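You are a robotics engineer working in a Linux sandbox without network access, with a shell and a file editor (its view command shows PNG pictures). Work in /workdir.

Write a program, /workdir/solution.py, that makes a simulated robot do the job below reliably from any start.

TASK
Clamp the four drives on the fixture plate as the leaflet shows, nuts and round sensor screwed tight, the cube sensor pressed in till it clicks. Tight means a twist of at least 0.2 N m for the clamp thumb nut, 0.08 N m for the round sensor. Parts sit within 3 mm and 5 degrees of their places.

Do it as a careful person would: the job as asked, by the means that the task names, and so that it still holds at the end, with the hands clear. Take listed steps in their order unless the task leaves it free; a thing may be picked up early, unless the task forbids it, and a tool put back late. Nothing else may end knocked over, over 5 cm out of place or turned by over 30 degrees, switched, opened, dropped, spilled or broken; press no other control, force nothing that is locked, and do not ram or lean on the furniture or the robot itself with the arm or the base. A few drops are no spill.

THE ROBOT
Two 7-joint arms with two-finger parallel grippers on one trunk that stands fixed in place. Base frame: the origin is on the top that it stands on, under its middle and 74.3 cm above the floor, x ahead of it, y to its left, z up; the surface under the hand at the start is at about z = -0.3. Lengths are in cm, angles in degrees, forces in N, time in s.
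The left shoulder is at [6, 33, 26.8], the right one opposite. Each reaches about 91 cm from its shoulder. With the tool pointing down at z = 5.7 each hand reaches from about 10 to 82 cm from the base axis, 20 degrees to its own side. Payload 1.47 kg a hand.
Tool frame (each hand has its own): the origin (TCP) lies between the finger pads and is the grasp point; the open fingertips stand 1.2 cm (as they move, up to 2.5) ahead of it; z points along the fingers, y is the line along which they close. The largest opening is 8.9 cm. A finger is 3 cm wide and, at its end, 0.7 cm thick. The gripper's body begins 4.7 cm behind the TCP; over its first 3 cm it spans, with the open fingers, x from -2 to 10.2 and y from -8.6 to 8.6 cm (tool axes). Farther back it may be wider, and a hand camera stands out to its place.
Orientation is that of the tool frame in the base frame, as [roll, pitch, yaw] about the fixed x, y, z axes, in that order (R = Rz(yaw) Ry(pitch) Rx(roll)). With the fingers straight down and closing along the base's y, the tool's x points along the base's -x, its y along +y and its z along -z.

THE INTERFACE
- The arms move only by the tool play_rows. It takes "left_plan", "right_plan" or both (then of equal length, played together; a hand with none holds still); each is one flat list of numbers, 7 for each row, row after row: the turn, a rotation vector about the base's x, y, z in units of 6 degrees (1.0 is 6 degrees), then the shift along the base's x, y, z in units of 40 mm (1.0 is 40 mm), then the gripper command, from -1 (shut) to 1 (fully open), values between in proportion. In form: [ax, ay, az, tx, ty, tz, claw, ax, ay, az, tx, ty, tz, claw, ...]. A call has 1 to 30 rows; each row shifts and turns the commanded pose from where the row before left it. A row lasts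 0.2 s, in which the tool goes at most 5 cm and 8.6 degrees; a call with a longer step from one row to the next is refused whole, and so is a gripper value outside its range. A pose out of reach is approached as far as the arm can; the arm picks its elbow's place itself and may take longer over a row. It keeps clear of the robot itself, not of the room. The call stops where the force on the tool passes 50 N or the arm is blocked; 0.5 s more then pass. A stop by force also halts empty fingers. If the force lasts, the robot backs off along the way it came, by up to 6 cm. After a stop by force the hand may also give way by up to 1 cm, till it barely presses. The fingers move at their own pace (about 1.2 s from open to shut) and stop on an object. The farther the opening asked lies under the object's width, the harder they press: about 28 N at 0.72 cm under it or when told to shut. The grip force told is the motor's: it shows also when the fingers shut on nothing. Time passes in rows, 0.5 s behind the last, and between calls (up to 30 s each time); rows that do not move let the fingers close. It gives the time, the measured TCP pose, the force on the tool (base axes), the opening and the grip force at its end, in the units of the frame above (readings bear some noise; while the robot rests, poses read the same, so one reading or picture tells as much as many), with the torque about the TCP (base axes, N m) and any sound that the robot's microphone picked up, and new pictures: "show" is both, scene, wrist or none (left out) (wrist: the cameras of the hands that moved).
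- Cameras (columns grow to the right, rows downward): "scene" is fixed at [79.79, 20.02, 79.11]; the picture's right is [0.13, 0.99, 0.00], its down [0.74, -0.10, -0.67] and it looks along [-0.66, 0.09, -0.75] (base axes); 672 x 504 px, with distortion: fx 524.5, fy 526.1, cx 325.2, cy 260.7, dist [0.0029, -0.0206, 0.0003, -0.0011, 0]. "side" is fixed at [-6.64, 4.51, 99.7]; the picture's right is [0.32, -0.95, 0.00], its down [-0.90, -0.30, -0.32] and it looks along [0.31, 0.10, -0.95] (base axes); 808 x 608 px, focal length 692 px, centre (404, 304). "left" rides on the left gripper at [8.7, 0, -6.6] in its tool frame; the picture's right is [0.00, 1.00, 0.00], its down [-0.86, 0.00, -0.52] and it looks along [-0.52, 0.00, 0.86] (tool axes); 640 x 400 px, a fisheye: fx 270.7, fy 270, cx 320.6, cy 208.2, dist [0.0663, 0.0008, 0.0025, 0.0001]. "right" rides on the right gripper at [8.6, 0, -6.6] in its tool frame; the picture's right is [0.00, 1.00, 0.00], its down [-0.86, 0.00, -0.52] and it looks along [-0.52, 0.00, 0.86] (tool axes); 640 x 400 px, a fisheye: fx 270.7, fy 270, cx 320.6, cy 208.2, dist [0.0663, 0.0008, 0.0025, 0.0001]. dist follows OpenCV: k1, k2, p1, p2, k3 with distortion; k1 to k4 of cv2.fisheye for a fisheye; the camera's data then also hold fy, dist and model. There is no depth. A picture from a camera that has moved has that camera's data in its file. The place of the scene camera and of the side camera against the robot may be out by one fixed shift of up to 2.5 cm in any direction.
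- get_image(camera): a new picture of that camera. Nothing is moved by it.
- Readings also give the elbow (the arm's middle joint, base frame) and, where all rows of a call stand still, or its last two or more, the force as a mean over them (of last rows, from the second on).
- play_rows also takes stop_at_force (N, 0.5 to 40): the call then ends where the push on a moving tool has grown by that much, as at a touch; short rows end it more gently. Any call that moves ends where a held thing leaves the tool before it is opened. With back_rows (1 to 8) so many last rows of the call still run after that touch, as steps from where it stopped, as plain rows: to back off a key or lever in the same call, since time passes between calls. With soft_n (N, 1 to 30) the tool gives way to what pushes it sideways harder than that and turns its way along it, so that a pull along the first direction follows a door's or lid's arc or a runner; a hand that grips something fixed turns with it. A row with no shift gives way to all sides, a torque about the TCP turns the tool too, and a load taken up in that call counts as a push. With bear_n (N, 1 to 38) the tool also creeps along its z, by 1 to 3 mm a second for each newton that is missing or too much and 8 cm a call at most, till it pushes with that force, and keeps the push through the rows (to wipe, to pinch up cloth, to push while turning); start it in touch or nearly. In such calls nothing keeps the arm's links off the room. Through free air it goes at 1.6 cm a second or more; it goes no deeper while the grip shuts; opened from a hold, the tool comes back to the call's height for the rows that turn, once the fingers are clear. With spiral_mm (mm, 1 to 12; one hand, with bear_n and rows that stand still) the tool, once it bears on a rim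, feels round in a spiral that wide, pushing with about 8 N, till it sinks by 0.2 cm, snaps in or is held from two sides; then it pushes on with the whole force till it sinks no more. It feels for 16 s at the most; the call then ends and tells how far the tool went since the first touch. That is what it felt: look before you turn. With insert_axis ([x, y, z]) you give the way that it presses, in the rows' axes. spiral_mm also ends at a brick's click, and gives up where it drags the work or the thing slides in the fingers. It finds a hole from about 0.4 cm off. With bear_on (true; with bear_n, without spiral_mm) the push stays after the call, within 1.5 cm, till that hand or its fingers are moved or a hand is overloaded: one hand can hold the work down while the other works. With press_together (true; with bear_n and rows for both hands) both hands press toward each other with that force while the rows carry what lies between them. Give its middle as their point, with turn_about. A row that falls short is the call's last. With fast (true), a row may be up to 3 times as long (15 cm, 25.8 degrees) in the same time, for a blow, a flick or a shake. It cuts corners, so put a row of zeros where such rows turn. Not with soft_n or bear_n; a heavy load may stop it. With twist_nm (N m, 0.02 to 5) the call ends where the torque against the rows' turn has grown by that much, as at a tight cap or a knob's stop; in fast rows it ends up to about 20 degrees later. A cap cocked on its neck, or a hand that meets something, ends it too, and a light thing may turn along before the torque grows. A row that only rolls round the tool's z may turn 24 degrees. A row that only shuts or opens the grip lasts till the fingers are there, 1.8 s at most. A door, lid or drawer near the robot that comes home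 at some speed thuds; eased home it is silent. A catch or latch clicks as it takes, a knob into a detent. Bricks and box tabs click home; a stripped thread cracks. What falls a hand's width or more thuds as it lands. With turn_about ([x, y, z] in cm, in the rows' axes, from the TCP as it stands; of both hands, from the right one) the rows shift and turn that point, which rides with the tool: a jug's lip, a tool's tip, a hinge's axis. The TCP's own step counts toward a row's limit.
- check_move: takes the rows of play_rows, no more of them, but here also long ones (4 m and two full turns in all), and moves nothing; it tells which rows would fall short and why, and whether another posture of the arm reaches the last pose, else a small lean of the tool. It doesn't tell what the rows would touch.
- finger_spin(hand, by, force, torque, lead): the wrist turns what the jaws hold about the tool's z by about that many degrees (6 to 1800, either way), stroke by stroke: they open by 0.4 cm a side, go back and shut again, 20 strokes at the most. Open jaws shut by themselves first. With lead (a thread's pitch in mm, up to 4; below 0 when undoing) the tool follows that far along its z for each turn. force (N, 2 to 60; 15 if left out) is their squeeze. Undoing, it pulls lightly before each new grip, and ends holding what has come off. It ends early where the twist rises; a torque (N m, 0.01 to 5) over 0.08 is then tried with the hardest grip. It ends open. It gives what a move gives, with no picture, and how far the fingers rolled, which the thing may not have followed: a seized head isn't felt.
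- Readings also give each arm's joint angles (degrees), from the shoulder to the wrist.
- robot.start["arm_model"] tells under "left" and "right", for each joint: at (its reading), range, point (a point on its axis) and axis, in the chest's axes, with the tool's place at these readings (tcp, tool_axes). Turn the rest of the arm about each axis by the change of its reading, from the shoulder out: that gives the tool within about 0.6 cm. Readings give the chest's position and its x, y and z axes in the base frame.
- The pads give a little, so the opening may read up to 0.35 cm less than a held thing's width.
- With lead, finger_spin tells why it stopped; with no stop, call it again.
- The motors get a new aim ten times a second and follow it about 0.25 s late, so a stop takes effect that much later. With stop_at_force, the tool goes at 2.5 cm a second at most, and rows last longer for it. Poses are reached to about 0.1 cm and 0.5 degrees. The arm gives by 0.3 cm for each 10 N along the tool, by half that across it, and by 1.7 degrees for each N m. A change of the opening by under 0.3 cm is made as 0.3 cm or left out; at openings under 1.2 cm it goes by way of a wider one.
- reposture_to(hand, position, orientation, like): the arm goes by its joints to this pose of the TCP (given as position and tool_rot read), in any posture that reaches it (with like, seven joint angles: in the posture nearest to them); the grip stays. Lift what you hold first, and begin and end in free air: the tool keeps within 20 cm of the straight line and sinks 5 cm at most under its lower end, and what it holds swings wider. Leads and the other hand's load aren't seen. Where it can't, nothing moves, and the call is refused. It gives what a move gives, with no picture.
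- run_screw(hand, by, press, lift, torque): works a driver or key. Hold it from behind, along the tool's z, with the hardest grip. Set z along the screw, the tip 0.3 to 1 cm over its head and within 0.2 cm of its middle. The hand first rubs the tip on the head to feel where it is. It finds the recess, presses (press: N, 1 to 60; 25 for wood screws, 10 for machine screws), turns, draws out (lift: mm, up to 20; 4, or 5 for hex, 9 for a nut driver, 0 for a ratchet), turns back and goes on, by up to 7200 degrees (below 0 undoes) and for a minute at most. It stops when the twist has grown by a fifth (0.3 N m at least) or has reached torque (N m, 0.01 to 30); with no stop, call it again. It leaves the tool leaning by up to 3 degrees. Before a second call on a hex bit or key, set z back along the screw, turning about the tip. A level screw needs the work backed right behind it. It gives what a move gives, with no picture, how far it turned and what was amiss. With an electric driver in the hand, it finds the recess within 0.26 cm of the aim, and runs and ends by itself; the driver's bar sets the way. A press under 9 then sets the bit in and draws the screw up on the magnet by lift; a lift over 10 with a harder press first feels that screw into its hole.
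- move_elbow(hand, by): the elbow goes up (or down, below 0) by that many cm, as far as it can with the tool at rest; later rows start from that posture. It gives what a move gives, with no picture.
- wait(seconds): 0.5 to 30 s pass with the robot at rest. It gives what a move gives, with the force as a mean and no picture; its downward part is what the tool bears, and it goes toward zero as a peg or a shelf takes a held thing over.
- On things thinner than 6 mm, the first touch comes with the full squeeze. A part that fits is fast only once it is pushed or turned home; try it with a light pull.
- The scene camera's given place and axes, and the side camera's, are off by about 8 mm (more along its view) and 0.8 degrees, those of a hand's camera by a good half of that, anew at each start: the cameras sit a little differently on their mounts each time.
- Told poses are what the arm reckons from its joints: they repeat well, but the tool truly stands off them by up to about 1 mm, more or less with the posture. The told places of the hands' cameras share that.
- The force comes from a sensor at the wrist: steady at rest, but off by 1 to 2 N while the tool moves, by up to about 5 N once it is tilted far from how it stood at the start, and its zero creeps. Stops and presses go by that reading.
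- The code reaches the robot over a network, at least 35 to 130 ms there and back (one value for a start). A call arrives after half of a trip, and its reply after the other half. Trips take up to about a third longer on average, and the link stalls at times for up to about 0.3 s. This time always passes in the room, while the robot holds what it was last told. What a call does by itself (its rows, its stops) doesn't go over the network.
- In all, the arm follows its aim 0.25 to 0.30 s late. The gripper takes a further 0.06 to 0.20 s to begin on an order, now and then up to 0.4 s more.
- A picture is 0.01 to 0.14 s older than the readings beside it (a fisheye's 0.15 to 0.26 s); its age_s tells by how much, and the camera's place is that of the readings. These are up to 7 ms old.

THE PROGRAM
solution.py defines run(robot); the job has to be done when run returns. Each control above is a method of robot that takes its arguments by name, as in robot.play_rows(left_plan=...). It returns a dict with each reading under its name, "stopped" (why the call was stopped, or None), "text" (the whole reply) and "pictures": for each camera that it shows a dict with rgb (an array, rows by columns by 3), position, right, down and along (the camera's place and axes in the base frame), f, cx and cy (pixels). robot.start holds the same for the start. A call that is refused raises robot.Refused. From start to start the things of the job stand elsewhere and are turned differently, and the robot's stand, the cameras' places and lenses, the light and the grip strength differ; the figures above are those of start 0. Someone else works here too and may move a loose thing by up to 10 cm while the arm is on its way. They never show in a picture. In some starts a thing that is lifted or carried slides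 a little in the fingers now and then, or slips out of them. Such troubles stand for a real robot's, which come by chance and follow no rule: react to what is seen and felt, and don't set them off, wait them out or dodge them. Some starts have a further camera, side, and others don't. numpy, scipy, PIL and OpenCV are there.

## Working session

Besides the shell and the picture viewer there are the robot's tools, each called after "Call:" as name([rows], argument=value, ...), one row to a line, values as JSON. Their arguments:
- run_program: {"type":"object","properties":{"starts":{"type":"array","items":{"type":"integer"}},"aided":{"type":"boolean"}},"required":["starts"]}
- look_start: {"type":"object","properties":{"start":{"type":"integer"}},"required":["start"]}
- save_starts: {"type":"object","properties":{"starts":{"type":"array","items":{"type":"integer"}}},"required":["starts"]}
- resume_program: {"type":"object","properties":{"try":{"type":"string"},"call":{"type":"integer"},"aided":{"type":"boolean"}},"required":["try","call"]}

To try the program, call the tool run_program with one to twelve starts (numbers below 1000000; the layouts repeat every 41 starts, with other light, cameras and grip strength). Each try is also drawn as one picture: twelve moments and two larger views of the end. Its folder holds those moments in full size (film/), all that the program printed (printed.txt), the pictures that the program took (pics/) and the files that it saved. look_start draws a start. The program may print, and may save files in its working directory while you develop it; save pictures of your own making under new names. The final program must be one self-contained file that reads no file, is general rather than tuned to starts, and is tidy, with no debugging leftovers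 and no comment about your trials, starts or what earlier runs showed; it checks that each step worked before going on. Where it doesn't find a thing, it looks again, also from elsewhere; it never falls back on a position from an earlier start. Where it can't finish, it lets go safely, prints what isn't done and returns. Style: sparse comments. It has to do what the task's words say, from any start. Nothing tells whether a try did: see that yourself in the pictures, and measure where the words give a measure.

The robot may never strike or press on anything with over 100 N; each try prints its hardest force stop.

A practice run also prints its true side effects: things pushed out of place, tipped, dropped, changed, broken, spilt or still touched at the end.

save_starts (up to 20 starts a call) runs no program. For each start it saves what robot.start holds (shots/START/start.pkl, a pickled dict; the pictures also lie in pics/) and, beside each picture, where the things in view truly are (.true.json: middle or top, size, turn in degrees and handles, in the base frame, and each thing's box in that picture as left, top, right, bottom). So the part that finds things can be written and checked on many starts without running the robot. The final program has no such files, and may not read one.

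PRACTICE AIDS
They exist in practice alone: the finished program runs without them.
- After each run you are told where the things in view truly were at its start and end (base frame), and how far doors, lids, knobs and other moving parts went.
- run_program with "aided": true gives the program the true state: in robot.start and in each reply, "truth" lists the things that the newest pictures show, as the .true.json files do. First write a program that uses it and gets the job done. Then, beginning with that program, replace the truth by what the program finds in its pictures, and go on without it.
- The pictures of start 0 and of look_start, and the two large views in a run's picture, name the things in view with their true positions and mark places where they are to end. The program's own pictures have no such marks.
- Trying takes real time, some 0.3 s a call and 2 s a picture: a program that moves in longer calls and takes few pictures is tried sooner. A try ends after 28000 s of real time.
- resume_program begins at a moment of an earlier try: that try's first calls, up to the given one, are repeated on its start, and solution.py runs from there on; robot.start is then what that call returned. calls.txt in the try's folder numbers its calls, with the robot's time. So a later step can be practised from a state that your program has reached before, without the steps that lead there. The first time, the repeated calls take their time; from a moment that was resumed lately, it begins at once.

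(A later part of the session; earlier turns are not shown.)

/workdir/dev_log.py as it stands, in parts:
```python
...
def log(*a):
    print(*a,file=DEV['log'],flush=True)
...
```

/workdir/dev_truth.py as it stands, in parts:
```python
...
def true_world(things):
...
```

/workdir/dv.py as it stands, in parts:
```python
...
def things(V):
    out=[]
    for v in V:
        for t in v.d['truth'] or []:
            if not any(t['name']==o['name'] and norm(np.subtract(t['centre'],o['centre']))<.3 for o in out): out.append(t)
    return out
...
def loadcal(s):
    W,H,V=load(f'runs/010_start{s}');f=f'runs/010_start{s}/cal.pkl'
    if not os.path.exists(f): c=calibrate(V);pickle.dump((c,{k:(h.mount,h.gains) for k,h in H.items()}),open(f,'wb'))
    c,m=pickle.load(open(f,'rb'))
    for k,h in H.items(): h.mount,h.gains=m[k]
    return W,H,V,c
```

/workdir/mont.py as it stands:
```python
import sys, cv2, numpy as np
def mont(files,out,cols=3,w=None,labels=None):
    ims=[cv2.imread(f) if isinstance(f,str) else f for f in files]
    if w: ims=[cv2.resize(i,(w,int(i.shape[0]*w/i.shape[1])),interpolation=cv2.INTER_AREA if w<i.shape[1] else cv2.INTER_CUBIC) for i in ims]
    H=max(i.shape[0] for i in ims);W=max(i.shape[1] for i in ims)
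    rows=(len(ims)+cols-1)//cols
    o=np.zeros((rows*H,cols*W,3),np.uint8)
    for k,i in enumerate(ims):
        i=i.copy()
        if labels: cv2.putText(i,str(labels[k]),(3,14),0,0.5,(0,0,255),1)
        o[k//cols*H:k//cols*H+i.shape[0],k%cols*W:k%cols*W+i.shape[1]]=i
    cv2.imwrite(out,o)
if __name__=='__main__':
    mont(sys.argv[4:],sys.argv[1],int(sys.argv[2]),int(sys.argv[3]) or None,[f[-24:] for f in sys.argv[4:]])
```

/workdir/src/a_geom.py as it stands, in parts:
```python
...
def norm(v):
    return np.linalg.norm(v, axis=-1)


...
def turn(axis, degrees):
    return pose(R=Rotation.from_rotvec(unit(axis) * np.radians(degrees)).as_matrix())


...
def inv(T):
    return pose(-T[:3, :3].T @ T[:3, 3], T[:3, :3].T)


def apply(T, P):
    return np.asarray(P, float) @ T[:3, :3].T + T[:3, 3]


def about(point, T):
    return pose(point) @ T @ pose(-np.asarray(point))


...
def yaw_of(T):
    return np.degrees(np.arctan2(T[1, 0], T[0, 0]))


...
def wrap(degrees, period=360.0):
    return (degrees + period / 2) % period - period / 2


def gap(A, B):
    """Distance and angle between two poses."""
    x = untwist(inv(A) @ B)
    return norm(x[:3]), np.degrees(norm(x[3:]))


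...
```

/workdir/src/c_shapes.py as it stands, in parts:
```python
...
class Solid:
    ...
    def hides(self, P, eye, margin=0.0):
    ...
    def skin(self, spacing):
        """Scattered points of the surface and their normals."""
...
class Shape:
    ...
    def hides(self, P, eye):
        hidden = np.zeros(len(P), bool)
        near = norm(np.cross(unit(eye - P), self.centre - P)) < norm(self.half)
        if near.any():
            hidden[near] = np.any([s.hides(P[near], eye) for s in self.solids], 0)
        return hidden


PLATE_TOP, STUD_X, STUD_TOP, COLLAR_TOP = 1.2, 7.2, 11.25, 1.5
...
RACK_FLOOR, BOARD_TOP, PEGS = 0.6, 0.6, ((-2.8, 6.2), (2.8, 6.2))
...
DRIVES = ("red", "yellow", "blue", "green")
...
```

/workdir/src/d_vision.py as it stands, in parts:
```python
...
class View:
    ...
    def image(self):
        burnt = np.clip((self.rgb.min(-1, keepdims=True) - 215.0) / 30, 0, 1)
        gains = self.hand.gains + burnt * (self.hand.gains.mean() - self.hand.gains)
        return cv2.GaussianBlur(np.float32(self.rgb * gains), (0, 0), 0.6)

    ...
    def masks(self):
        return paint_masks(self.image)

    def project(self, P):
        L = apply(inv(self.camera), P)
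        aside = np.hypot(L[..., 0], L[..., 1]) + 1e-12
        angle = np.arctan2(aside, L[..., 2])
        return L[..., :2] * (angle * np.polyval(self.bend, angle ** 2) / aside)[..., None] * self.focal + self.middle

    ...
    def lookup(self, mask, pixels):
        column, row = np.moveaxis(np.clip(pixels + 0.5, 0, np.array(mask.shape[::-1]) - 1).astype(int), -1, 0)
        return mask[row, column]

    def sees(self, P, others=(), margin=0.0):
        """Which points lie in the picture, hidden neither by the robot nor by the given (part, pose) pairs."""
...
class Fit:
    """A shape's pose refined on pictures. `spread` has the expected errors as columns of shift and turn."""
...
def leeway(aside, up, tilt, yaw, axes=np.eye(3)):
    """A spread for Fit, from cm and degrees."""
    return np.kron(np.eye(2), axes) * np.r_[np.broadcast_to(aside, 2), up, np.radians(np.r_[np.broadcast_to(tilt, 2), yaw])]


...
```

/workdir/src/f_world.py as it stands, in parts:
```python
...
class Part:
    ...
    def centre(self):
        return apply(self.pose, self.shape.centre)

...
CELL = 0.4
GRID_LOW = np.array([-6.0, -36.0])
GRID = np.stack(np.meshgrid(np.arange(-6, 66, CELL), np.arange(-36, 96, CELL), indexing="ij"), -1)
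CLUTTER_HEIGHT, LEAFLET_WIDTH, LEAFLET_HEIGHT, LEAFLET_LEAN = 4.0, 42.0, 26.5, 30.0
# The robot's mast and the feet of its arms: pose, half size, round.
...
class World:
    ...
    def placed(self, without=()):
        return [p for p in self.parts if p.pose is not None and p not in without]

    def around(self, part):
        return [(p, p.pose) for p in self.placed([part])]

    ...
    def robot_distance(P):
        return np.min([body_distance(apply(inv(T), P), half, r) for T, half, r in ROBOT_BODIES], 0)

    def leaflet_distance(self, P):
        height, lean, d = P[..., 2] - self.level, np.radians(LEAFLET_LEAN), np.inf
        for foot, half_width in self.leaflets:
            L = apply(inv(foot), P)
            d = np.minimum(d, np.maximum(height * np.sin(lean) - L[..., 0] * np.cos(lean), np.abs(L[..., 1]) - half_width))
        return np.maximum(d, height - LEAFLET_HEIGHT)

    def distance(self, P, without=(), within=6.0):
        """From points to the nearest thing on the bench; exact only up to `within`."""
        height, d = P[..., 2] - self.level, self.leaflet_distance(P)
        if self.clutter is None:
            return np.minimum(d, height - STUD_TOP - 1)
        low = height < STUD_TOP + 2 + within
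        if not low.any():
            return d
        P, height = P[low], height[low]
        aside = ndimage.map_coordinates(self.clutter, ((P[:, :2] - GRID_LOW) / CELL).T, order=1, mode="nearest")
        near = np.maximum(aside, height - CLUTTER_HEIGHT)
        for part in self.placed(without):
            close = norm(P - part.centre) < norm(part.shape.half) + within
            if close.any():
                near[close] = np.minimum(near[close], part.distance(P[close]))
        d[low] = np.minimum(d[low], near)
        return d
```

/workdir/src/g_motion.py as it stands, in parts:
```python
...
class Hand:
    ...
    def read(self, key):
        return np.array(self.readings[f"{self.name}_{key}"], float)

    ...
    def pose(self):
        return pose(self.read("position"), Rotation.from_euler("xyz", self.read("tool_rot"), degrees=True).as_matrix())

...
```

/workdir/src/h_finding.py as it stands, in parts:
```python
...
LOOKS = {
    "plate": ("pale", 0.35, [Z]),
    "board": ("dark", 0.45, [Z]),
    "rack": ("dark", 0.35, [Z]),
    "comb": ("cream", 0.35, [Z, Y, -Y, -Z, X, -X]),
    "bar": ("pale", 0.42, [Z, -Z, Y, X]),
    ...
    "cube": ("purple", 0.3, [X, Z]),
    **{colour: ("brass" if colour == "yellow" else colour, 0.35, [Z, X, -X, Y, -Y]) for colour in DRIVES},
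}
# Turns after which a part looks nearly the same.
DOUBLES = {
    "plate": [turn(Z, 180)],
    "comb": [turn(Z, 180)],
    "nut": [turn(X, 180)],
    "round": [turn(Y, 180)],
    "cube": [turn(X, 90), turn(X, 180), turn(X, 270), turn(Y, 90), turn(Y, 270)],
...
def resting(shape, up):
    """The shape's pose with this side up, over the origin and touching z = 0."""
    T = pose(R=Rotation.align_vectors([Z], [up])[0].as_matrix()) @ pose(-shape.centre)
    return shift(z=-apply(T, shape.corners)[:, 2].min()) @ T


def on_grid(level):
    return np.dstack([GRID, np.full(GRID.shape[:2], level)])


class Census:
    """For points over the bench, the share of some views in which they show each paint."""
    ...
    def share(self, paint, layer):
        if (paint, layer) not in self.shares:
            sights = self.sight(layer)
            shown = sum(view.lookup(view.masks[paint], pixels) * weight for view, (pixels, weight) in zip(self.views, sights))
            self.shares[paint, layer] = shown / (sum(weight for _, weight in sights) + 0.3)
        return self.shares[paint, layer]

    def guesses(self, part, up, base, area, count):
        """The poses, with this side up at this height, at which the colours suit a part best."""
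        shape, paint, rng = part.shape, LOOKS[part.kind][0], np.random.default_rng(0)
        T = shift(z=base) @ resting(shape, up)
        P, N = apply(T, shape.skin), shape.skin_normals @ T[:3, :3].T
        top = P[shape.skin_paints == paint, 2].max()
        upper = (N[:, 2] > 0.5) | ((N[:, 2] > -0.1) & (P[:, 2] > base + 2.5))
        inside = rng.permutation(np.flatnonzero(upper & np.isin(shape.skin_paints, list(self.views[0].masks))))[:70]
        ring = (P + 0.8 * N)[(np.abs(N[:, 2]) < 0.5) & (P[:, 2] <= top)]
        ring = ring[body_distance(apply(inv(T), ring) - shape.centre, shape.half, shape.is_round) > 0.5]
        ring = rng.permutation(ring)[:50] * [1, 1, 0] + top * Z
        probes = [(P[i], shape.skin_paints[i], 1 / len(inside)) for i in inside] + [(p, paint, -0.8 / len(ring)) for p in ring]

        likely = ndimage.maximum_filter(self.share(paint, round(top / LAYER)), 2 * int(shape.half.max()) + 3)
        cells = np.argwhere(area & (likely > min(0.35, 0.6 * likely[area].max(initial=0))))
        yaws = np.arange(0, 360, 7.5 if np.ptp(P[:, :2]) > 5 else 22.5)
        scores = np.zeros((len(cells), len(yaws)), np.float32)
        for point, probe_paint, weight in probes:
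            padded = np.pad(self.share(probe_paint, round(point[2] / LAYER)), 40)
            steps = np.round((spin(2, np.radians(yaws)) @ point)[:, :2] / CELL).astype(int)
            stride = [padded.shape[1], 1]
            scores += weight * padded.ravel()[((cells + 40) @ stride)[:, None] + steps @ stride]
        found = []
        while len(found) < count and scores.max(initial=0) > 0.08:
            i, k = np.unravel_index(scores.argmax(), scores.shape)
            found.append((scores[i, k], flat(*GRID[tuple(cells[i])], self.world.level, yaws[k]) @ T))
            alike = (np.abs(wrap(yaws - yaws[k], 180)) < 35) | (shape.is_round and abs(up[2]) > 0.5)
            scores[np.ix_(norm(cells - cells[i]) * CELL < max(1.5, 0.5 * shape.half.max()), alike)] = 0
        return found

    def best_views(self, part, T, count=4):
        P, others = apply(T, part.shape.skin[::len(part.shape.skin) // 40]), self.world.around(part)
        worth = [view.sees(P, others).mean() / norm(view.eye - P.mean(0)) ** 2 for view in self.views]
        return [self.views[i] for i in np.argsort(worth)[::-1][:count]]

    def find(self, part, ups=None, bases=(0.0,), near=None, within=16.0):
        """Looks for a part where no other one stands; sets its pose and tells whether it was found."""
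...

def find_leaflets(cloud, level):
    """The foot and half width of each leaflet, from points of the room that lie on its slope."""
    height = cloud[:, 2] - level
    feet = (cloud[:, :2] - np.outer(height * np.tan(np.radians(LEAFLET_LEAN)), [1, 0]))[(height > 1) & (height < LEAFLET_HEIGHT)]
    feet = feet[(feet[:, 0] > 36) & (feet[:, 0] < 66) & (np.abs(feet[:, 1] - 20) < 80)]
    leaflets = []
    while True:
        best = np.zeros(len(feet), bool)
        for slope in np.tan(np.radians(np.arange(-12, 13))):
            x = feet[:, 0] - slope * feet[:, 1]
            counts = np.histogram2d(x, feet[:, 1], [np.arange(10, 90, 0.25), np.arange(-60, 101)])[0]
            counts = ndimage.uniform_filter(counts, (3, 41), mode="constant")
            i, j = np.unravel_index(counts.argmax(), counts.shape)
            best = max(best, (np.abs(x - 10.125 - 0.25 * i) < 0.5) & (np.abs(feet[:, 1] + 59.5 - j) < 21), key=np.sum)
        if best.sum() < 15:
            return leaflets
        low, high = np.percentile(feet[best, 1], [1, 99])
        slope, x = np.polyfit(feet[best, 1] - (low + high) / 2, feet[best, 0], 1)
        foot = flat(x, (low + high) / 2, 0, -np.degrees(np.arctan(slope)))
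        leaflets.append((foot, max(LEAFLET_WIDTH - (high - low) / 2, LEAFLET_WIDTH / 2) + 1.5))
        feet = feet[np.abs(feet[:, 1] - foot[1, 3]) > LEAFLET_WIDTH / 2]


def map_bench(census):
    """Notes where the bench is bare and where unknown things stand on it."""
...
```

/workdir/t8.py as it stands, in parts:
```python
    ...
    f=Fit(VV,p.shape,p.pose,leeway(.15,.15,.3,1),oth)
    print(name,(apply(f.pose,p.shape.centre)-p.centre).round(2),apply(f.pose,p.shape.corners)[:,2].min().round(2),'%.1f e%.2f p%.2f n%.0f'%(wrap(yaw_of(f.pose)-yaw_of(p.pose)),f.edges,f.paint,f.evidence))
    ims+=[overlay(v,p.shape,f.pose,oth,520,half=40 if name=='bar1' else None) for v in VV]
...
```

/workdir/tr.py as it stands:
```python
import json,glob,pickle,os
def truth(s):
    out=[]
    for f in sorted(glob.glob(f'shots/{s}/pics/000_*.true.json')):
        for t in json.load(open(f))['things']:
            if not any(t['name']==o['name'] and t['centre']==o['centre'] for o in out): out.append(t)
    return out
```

View /workdir/v/a.png

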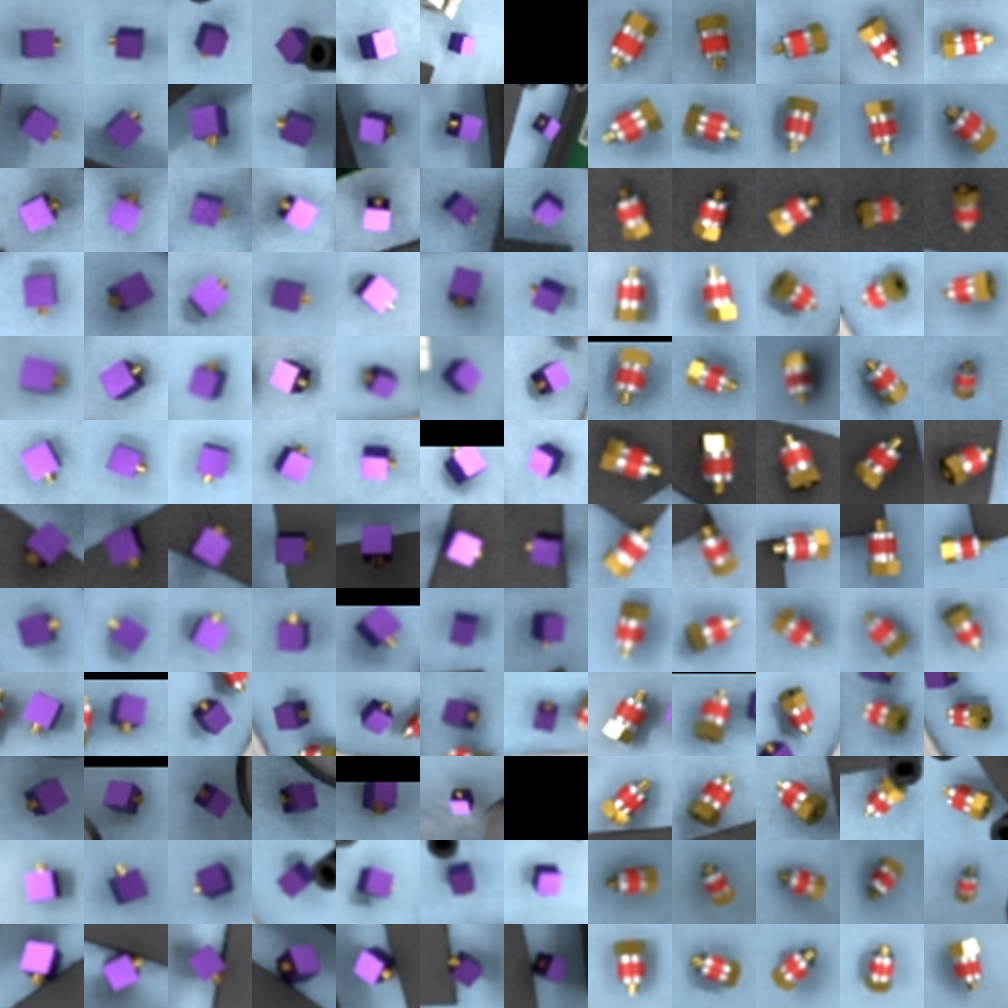

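```bash
cd /workdir && export OMP_NUM_THREADS=1 && python3 - <<'EOF'
s=open('src/h_finding.py').read()
a=s.index('    def best_views(');b=s.index('def find_leaflets')
s=s[:a]+'''    def find(self, part, ups, bases, near=None):
        """Looks for a part on the given sides and heights; sets its pose and tells whether it was found."""
        world, shape, others = self.world, part.shape, self.world.around(part)
        P = on_grid(self.level + 1)
        area = (world.leaflet_distance(P) > 0) & (world.robot_distance(P) > 0)
        if near is not None:
            area &= norm(GRID - near[:2]) < 18
        guesses = []
        for up, base in itertools.product(ups, bases):
            free, P = area.copy(), on_grid(self.level + base)[area]
            if not (up[2] > 0.5 and base == HOLDER_FLOORS.get(part.kind)):
                middle = apply(resting(shape, up), shape.centre)
                free[area] = ((world.part_distance(P + middle, [part]) > shape.half.min() - 0.7)
                              & (world.part_distance(P, [part]) < (0.7 if base else np.inf)))
            for twin, _ in others:
                if twin.kind == part.kind:
                    free &= norm(GRID - twin.centre[:2]) > 1.5
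            guesses += self.guesses(part, up, base, free, 5)
        guesses.sort(key=lambda guess: -guess[0])
        size = shape.half.max()
        spread = leeway(0.3, 0.3, 8 / size, min(10, 20 / size))
        fits = [Fit(best_views(self.views, shape, T, others, 4), shape, T, spread, others)
                for score, T in guesses[:4 + 3 * len(ups)] if score > 0.5 * guesses[0][0]]
        fits = [f for f in fits if f.evidence > 15 and world.supports(part, f.pose)]
        self.note = [round(float(g[0]), 2) for g in guesses[:3]], [round(float(f.score), 2) for f in fits], None  #dev
        if not fits:
            return False
        best = max(fits, key=lambda f: f.score)
        best = settle_double(best_views(self.views, shape, best.pose, others, 7), part, best.pose, others)
        self.note = *self.note[:2], best  #dev
        if best.score < LOOKS[part.kind][1]:
            return False
        part.pose = best.pose
        return True


def best_views(views, shape, T, others, count):
    P = apply(T, shape.skin[::len(shape.skin) // 40])
    worth = [view.sees(P, others).mean() / norm(view.eye - P.mean(0)) ** 2 for view in views]
    return [views[i] for i in np.argsort(worth)[::-1][:count]]


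def pin_tint(views, shape, T, others):
    """How brassy the pictures are where a sensor in this pose has its pin."""
    pin, tints = np.array([[0, 0, 2 * shape.half[2] - 0.25]]), []
    for view in views:
        if view.sees(apply(T, pin), others)[0] and not shape.solids[0].hides(pin, apply(inv(T), view.eye))[0]:
            r, g, b = np.log(view.lookup(view.image[..., 0], view.project(apply(T, pin[0]))) + 8), 0, 0
            tints.append(r - b)
    return np.sum(tints) / (len(tints) + 0.5) + 0.3 * len(tints) / (len(tints) + 0.5)


def settle_double(views, part, T, others):
    """The best fit among the poses in which a part looks nearly the same."""
    shape = part.shape
    spread = leeway(0.12, 0.12, 4 / shape.half.max(), 4 / shape.half.max())
    pivot = shape.solids[0].centre if part.kind == "cube" else shape.centre
    poses = [T] + [T @ about(pivot, double) for double in DOUBLES.get(part.kind, [])]
    if part.kind == "cube":
        settle_double.note = sorted(round(100 * pin_tint(views, shape, A, others)) for A in poses)[::-1][:2]  #dev
        return Fit(views, shape, max(poses, key=lambda A: pin_tint(views, shape, A, others)), spread, others)
    fits = [Fit(views, shape, A, spread, others) for A in poses]
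    settle_double.note = sorted(round(f.total) for f in fits)[::-1][:2]  #dev
    return max(fits, key=lambda f: f.total)


'''+s[b:]
s=s.replace('''            r, g, b = np.log(view.lookup(view.image[..., 0], view.project(apply(T, pin[0]))) + 8), 0, 0
            tints.append(r - b)
    return np.sum(tints) / (len(tints) + 0.5) + 0.3 * len(tints) / (len(tints) + 0.5)''','''            r, g, b = np.log(view.lookup(view.image, view.project(apply(T, pin[0]))) + 8)
            tints.append((r + g) / 2 - b + 0.2)
    return np.sum(tints) / (len(tints) + 0.5)''')
s=s.replace('''    "nut": [turn(X, 180)],\n''','')
s=s.replace('''# Turns after which''','''HOLDER_FLOORS = {"sleeve": BOARD_TOP, **dict.fromkeys(DRIVES, RACK_FLOOR)}
# Turns after which''')
s=s.replace("self.world.level, yaws[k])","self.level, yaws[k])")
open('src/h_finding.py','w').write(s)
s=open('src/d_vision.py').read()
s=s.replace("np.array(mask.shape[::-1])","np.array(mask.shape[1::-1])")
open('src/d_vision.py','w').write(s)
s=open('src/f_world.py').read()
a=s.index('    def distance(self, P, without')
s=s[:a]+'''    def part_distance(self, P, without=(), within=6.0):
        d = np.full(P.shape[:-1], within)
        for part in self.placed(without):
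            close = norm(P - part.centre) < norm(part.shape.half) + within
            if close.any():
                d[close] = np.minimum(d[close], part.distance(P[close]))
        return d

    def distance(self, P, without=(), within=6.0):
        """From points to the nearest thing on the bench; exact only up to `within`."""
        height, d = P[..., 2] - self.level, self.leaflet_distance(P)
        if self.clutter is None:
            return np.minimum(d, height - STUD_TOP - 1)
        low = height < STUD_TOP + 2 + within
        clutter = np.maximum(on_map(self.clutter, P[low]), height[low] - CLUTTER_HEIGHT)
        d[low] = np.min([d[low], clutter, self.part_distance(P[low], without, within)], 0)
        return d

    def supports(self, part, T):
        """Whether a part in this pose rests on the bench or on another part."""
        P = apply(T, part.shape.skin)
        low = P[P[:, 2] < P[:, 2].min() + 0.3]
        height = low[:, 2].min() - self.level
        return (part.kind == "plate" or abs(height) < 0.3 or abs(height - HOLDER_FLOORS.get(part.kind, 0)) < 0.3
                or height > 0 and self.part_distance(low, [part]).min() < 0.3)


def on_map(values, P):
    return ndimage.map_coordinates(values, ((P[:, :2] - GRID_LOW) / CELL).T, order=1, mode="nearest")
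'''
s=s.replace("CLUTTER_HEIGHT, LEAF",'HOLDER_FLOORS = {"sleeve": BOARD_TOP, **dict.fromkeys(DRIVES, RACK_FLOOR)}\nCLUTTER_HEIGHT, LEAF',1)
open('src/f_world.py','w').write(s)
s=open('src/h_finding.py').read()
s=s.replace('HOLDER_FLOORS = {"sleeve": BOARD_TOP, **dict.fromkeys(DRIVES, RACK_FLOOR)}\n','')
s=s.replace("colour, 0.35, [Z, X","colour, 0.25, [Z, X")
open('src/h_finding.py','w').write(s)
EOF
cat > t10.py <<'EOF'
from dv import *
ims=[]
for s in map(int,sys.argv[2:]):
    W,H,V,cloud=loadcal(s);t0=time.time()
    TT=things(V);TW=true_world(TT)
    W.leaflets=find_leaflets(cloud,W.level);C=Census(V,W);out=[]
    for k in 'plate blue red green yellow board bar comb comb sleeve sleeve nut nut round cube'.split():
        p=Part(k,k);W.parts.append(p);t=time.time();ok=C.find(p,LOOKS[k][2][:1],(.6,) if k in DRIVES+('sleeve',) else (0,.6));f=C.note[2]
        if f is None: print('   BAD',s,k,C.note);continue
        p.pose=f.pose
        if k=='plate': W.level=p.pose[2,3];C=Census(V,W)
        q=min([q for q in TW.parts if q.kind==k],key=lambda q:norm(q.centre-p.centre))
        ang=np.degrees(np.arccos(min(1,p.pose[:3,2]@q.pose[:3,2]))) if p.shape.is_round or k=='cube' else gap(p.pose,q.pose)[1]
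        ang=abs(wrap(ang,{'bar':180,'board':180,'cube':90}.get(k,360)));d=norm(q.centre-p.centre)
        bad=not ok or d>.25 or ang>8
        if sys.argv[1]=='v' or bad: print('  ','BAD' if bad else '',s,k,ok,(p.centre-q.centre).round(2),'%.1f'%ang,C.note[:2],'e%.2f p%.2f'%(f.edges,f.paint),settle_double.note,'%.1fs'%(time.time()-t))
        out.append('%s %d'%(k[:2],100*f.score)+('/%d'%-np.diff(settle_double.note)[0] if k in DOUBLES else ''))
    W.leaflets=find_leaflets(cloud,W.level);map_bench(C)
    print(s,'lev %.2f'%(W.level-TW.level),' '.join(out),'leaf',[(*apply(inv(TW.leaflets[0][0]),T[:3,3])[:2].round(1).tolist(),round(yaw_of(T)-yaw_of(TW.leaflets[0][0])),round(w)) for T,w in W.leaflets],'%.0fs'%(time.time()-t0),flush=True)
    ims.append(np.uint8(np.dstack([C.share('bench',0)*255,(W.bare>0)*90+(W.leaflet_distance(on_grid(W.level))<0)*120,(W.clutter<0)*255])))
mont(ims,f'v/map{sys.argv[2]}.png',3)
EOF
(python3 t10.py q 1 5 6 8 12 17 > /tmp/a.txt 2>&1 & python3 t10.py q 18 22 25 29 30 38 > /tmp/b.txt 2>&1; wait); cat /tmp/a.txt /tmp/b.txt
```

```text
   BAD 1 green False [-0.06 -0.23  0.06] 180.0 ([0.34, 0.31, 0.31], [0.22, 0.03, 0.07, 0.03]) e0.67 p0.36 [171, 169] 0.5s
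   BAD 1 yellow False [-18.52  48.76   0.03] 175.6 ([0.43, 0.4, 0.4], [0.01, 0.01, 0.01, 0.02, 0.01]) e0.18 p0.34 [0, -69] 0.4s
   BAD 1 comb False [ -7.82 -14.2    0.45] 165.2 ([0.58, 0.57, 0.55], [0.22, 0.26, 0.16, 0.15, 0.18]) e0.25 p0.89 [387, 325] 1.4s
   BAD 1 round True [-0.    0.01  0.11] 8.2 ([0.62, 0.54, 0.51], [0.53, 0.32, 0.41]) e0.71 p0.73 [240, 103] 0.8s
1 lev -0.07 pl 63/9 bl 39/102 re 38/57 gr 24/2 ye 6/69 bo 82 ba 82 co 61/154 co 21/62 sl 60 sl 62 nu 71 nu 66 ro 51/137 cu 49/16 leaf [(-0.3, -0.7, 0, 30), (-6.3, 25.0, 13, 40)] 14s
   BAD 5 blue True [ 0.09  0.38 -0.03] 5.1 ([0.48, 0.4, 0.39], [0.56, 0.04, 0.07, 0.03, 0.05]) e0.65 p0.75 [498, 343] 1.3s
   BAD 5 green True [ 0.03  0.01 -0.01] 179.9 ([0.34, 0.31, 0.31], [0.31, 0.04, 0.03, 0.03, 0.02]) e0.70 p0.55 [249, 232] 0.5s
   BAD 5 comb False [-0.36  2.63  0.09] 1.0 ([0.83, 0.63, 0.59], [0.3, 0.28, 0.16]) e0.41 p0.61 [286, 164] 1.6s
5 lev -0.10 pl 61/24 bl 48/155 re 49/37 gr 38/17 ye 56/44 bo 83 ba 70 co 58/133 co 24/122 sl 54 sl 52 nu 60 nu 51 ro 36/110 cu 42/38 leaf [(-0.3, -0.6, 0, 25), (-0.1, -44.3, 0, 31)] 14s
   BAD 6 blue False [-0.11  0.06  0.11] 2.2 ([0.68, 0.44, 0.43], [0.16, 0.05, 0.09]) e0.43 p0.53 [101, 41] 1.2s
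   BAD 6 green False [  1.03 -71.27  -0.76] 124.9 ([0.6, 0.45, 0.44], [0.22, 0.11, 0.06, 0.18, 0.33]) e0.33 p0.33 [22, 9] 0.5s
   BAD 6 yellow False [ 0.03  0.2  -0.09] 179.7 ([0.63, 0.48, 0.46], [0.19, 0.13, 0.1, 0.07, 0.05]) e0.53 p0.34 [52, 40] 0.5s
   BAD 6 sleeve False [-0.79  2.31 -0.47] 2.5 ([0.48, 0.44, 0.42], [0.17, 0.17, 0.1, 0.2]) e0.21 p0.73 [160] 0.5s
   BAD 6 round True [0.03 0.11 0.02] 90.9 ([0.75, 0.7, 0.59], [0.54, 0.55, 0.51, 0.51, 0.24, 0.24, 0.08]) e0.59 p0.81 [243, 86] 0.9s
6 lev -0.10 pl 59/51 bl 22/60 re 31/22 gr 10/13 ye 18/12 bo 65 ba 65 co 57/63 co 58/128 sl 34 sl 15 nu 57 nu 56 ro 47/157 cu 42/49 leaf [(-0.4, -1.0, 0, 26), (2.9, -44.6, 0, 27)] 13s
   BAD 8 green True [ 0.11 -0.13 -0.06] 179.8 ([0.39, 0.35, 0.35], [0.05, 0.04, 0.29, 0.12, 0.05]) e0.65 p0.48 [205, 184] 0.5s
   BAD 8 round True [-0.09 -0.14  0.12] 8.4 ([0.64, 0.46, 0.4], [0.36, 0.17, 0.15]) e0.55 p0.61 [186, 72] 0.6s
8 lev -0.02 pl 57/31 bl 38/144 re 44/72 gr 30/21 ye 52/33 bo 72 ba 67 co 54/122 co 54/167 sl 39 sl 51 nu 64 nu 49 ro 33/114 cu 40/29 leaf [(-0.4, -2.0, 0, 26), (-10.7, 18.9, 41, 43)] 13s
   BAD 12 green True [ 0.07 -0.2   0.02] 180.0 ([0.44, 0.33, 0.33], [0.28, 0.06, 0.04, 0.02, 0.13]) e0.67 p0.50 [225, 204] 0.5s
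   BAD 12 comb False [-8.42 -6.53 -0.24] 171.5 ([0.82, 0.62, 0.62], [0.2, 0.21, 0.18]) e0.24 p0.94 [313, 308] 1.6s
   BAD 12 round False [ 0.03 -0.02 -0.01] 91.2 ([0.68, 0.52, 0.44], [0.38, 0.34, 0.1]) e0.49 p0.51 [106, 18] 0.7s
12 lev -0.17 pl 58/3 bl 40/145 re 44/61 gr 33/21 ye 50/35 bo 77 ba 69 co 50/114 co 22/5 sl 53 sl 48 nu 62 nu 56 ro 24/88 cu 36/42 leaf [(-0.5, -1.0, 0, 25)] 15s
   BAD 17 blue True [-0.17  0.32  0.11] 5.5 ([0.47, 0.42, 0.41], [0.53, 0.09, 0.1, 0.06, 0.02]) e0.59 p0.68 [383, 281] 1.3s
   BAD 17 green True [-0.01 -0.16  0.09] 179.7 ([0.45, 0.41, 0.39], [0.27, 0.07, 0.04]) e0.68 p0.49 [212, 198] 0.5s
   BAD 17 round True [-0.07  0.01  0.16] 89.8 ([0.79, 0.72, 0.62], [0.64, 0.64, 0.54, 0.49, 0.2]) e0.67 p0.83 [269, 109] 0.9s
17 lev -0.07 pl 61/15 bl 40/102 re 48/35 gr 33/14 ye 55/36 bo 77 ba 73 co 54/135 co 57/127 sl 50 sl 46 nu 65 nu 50 ro 55/160 cu 44/39 leaf [(-0.5, 0.2, 0, 24), (1.8, -46.3, 1, 29)] 15s
   BAD 18 nut ([0.91, 0.89, 0.35], [], None)
   BAD 18 round True [-0.02  0.03  0.01] 88.8 ([0.7, 0.55, 0.48], [0.38, 0.36, 0.29]) e0.56 p0.64 [158, 66] 0.9s
18 lev -0.05 pl 66/28 bl 43/167 re 55/17 gr 39/15 ye 63/5 bo 72 ba 63 co 62/160 co 57/142 sl 59 sl 49 nu 58 ro 35/92 cu 47/32 leaf [(-0.3, -1.6, 0, 26), (-0.8, -49.3, -1, 26)] 14s
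   BAD 22 blue True [0.03 0.3  0.03] 4.9 ([0.46, 0.42, 0.41], [0.51, 0.08, 0.09, 0.05, 0.02]) e0.55 p0.70 [401, 292] 1.3s
   BAD 22 green True [ 0.05 -0.21  0.02] 179.6 ([0.49, 0.41, 0.39], [0.06, 0.04, 0.24, 0.05]) e0.65 p0.49 [201, 188] 0.5s
22 lev -0.05 pl 48/42 bl 38/109 re 44/30 gr 31/13 ye 53/31 bo 71 ba 68 co 53/123 co 53/132 sl 39 sl 34 nu 54 nu 40 ro 29/100 cu 40/27 leaf [(-0.4, -0.2, 0, 24), (-0.0, -49.4, 0, 26)] 14s
   BAD 25 blue True [-0.07  0.34  0.01] 6.0 ([0.48, 0.43, 0.41], [0.61, 0.08, 0.04, 0.04, 0.09]) e0.65 p0.88 [646, 441] 1.4s
   BAD 25 green True [ 0.03 -0.19 -0.03] 179.6 ([0.35, 0.34, 0.33], [0.03, 0.32, 0.07, 0.06, 0.03]) e0.72 p0.52 [222, 217] 0.5s
   BAD 25 sleeve True [-0.02  0.02 -0.7 ] 0.6 ([0.5, 0.44, 0.42], [0.58, 0.07, 0.12, 0.19, 0.62]) e0.59 p0.87 [185] 0.5s
   BAD 25 round True [-0.03  0.08  0.04] 171.1 ([0.59, 0.48, 0.38], [0.35, 0.16, 0.13, 0.05, 0.02, 0.03]) e0.60 p0.64 [194, 83] 0.9s
25 lev -0.14 pl 64/27 bl 57/205 re 48/24 gr 37/5 ye 58/34 bo 82 ba 78 co 60/183 co 60/121 sl 51 sl 50 nu 61 nu 60 ro 38/111 cu 39/45 leaf [(-0.3, -2.6, 0, 27)] 15s
   BAD 29 comb False [-31.24  -7.85   0.19] 173.1 ([0.61, 0.58, 0.54], [0.27, 0.18, 0.25, 0.27, 0.12]) e0.29 p0.89 [527, 513] 1.4s
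   BAD 29 comb False [-6.21 11.47  0.57] 10.6 ([0.61, 0.58, 0.54], [0.27, 0.18, 0.25, 0.12, 0.19]) e0.29 p0.89 [386, 374] 1.4s
29 lev -0.06 pl 66/27 bl 40/149 re 52/19 gr 41/8 ye 61/31 bo 88 ba 84 co 26/14 co 25/12 sl 56 sl 60 nu 68 nu 66 ro 55/144 cu 44/46 leaf [(-0.4, -2.2, 0, 26), (-0.5, -49.4, 0, 26), (-6.3, 21.6, -7, 41)] 13s
   BAD 30 green True [ 0.02 -0.05 -0.07] 179.7 ([0.42, 0.4, 0.36], [0.32, 0.05]) e0.64 p0.50 [174, 173] 0.5s
   BAD 30 board True [-0.   -0.13 -0.3 ] 0.7 ([0.92, 0.62, 0.58], [0.88, 0.33, 0.05, 0.34]) e0.88 p0.98 [1004] 0.9s
   BAD 30 round True [-0.05 -0.08 -0.07] 89.3 ([0.54, 0.42, 0.38], [0.28, 0.24, 0.26, 0.05, 0.02, 0.02]) e0.52 p0.51 [91, 6] 0.8s
30 lev -0.20 pl 58/28 bl 39/147 re 47/17 gr 32/1 ye 58/25 bo 85 ba 69 co 60/116 co 59/119 sl 53 sl 57 nu 62 nu 54 ro 26/85 cu 43/33 leaf [(-0.4, -0.9, 0, 25), (-0.4, -48.6, 0, 26)] 14s
   BAD 38 round True [ 0.   -0.06  0.  ] 171.1 ([0.61, 0.47, 0.45], [0.35, 0.23, 0.21, 0.06]) e0.60 p0.57 [144, 32] 0.7s
   BAD 38 cube True [ 0.02 -0.1  -0.  ] 40.7 ([0.84, 0.81, 0.8], [0.59, 0.42, 0.41, 0.44, 0.5, 0.41, 0.42]) e0.59 p0.77 [51, 0] 0.7s
38 lev -0.10 pl 59/14 bl 41/143 re 47/28 gr 31/8 ye 53/20 bo 83 ba 71 co 60/138 co 57/141 sl 61 sl 55 nu 61 nu 52 ro 34/112 cu 45/51 leaf [(-0.3, -1.6, 0, 26), (0.3, -38.5, 1, 38)] 15s
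```

```bash
cd /workdir && export OMP_NUM_THREADS=1 && cat > t12.py <<'EOF'
from dv import *
ims=[]
for s in (1,5,12,29):
    W,H,V,c=loadcal(s);TT=things(V);TW=true_world(TT);W.level=TW.level;C=Census(V,W)
    ims.append(np.uint8(np.dstack([C.share('bench',0)*120,C.share('cream',5)*255,C.share('cream',5)*255]))[20:,10:280])
    for p in TW.parts:
        if p.kind=='comb':
            row=[]
            for v in best_views(V,p.shape,p.pose,[],3):
                u=v.project(p.centre);k=.85;M=np.array([[k,0,45-k*u[0]],[0,k,40-k*u[1]]])
                row.append(np.vstack([cv2.warpAffine(np.clip(a,0,255).astype(np.uint8),M,(90,80)) for a in (v.image[...,::-1],np.dstack([v.masks['cream']*255]*3))]))
            ims.append(np.hstack(row))
mont([cv2.resize(i,None,fx=1.7,fy=1.7) for i in ims],'v/a.png',3)
EOF
python3 t12.py
```

```text
(no output)
```

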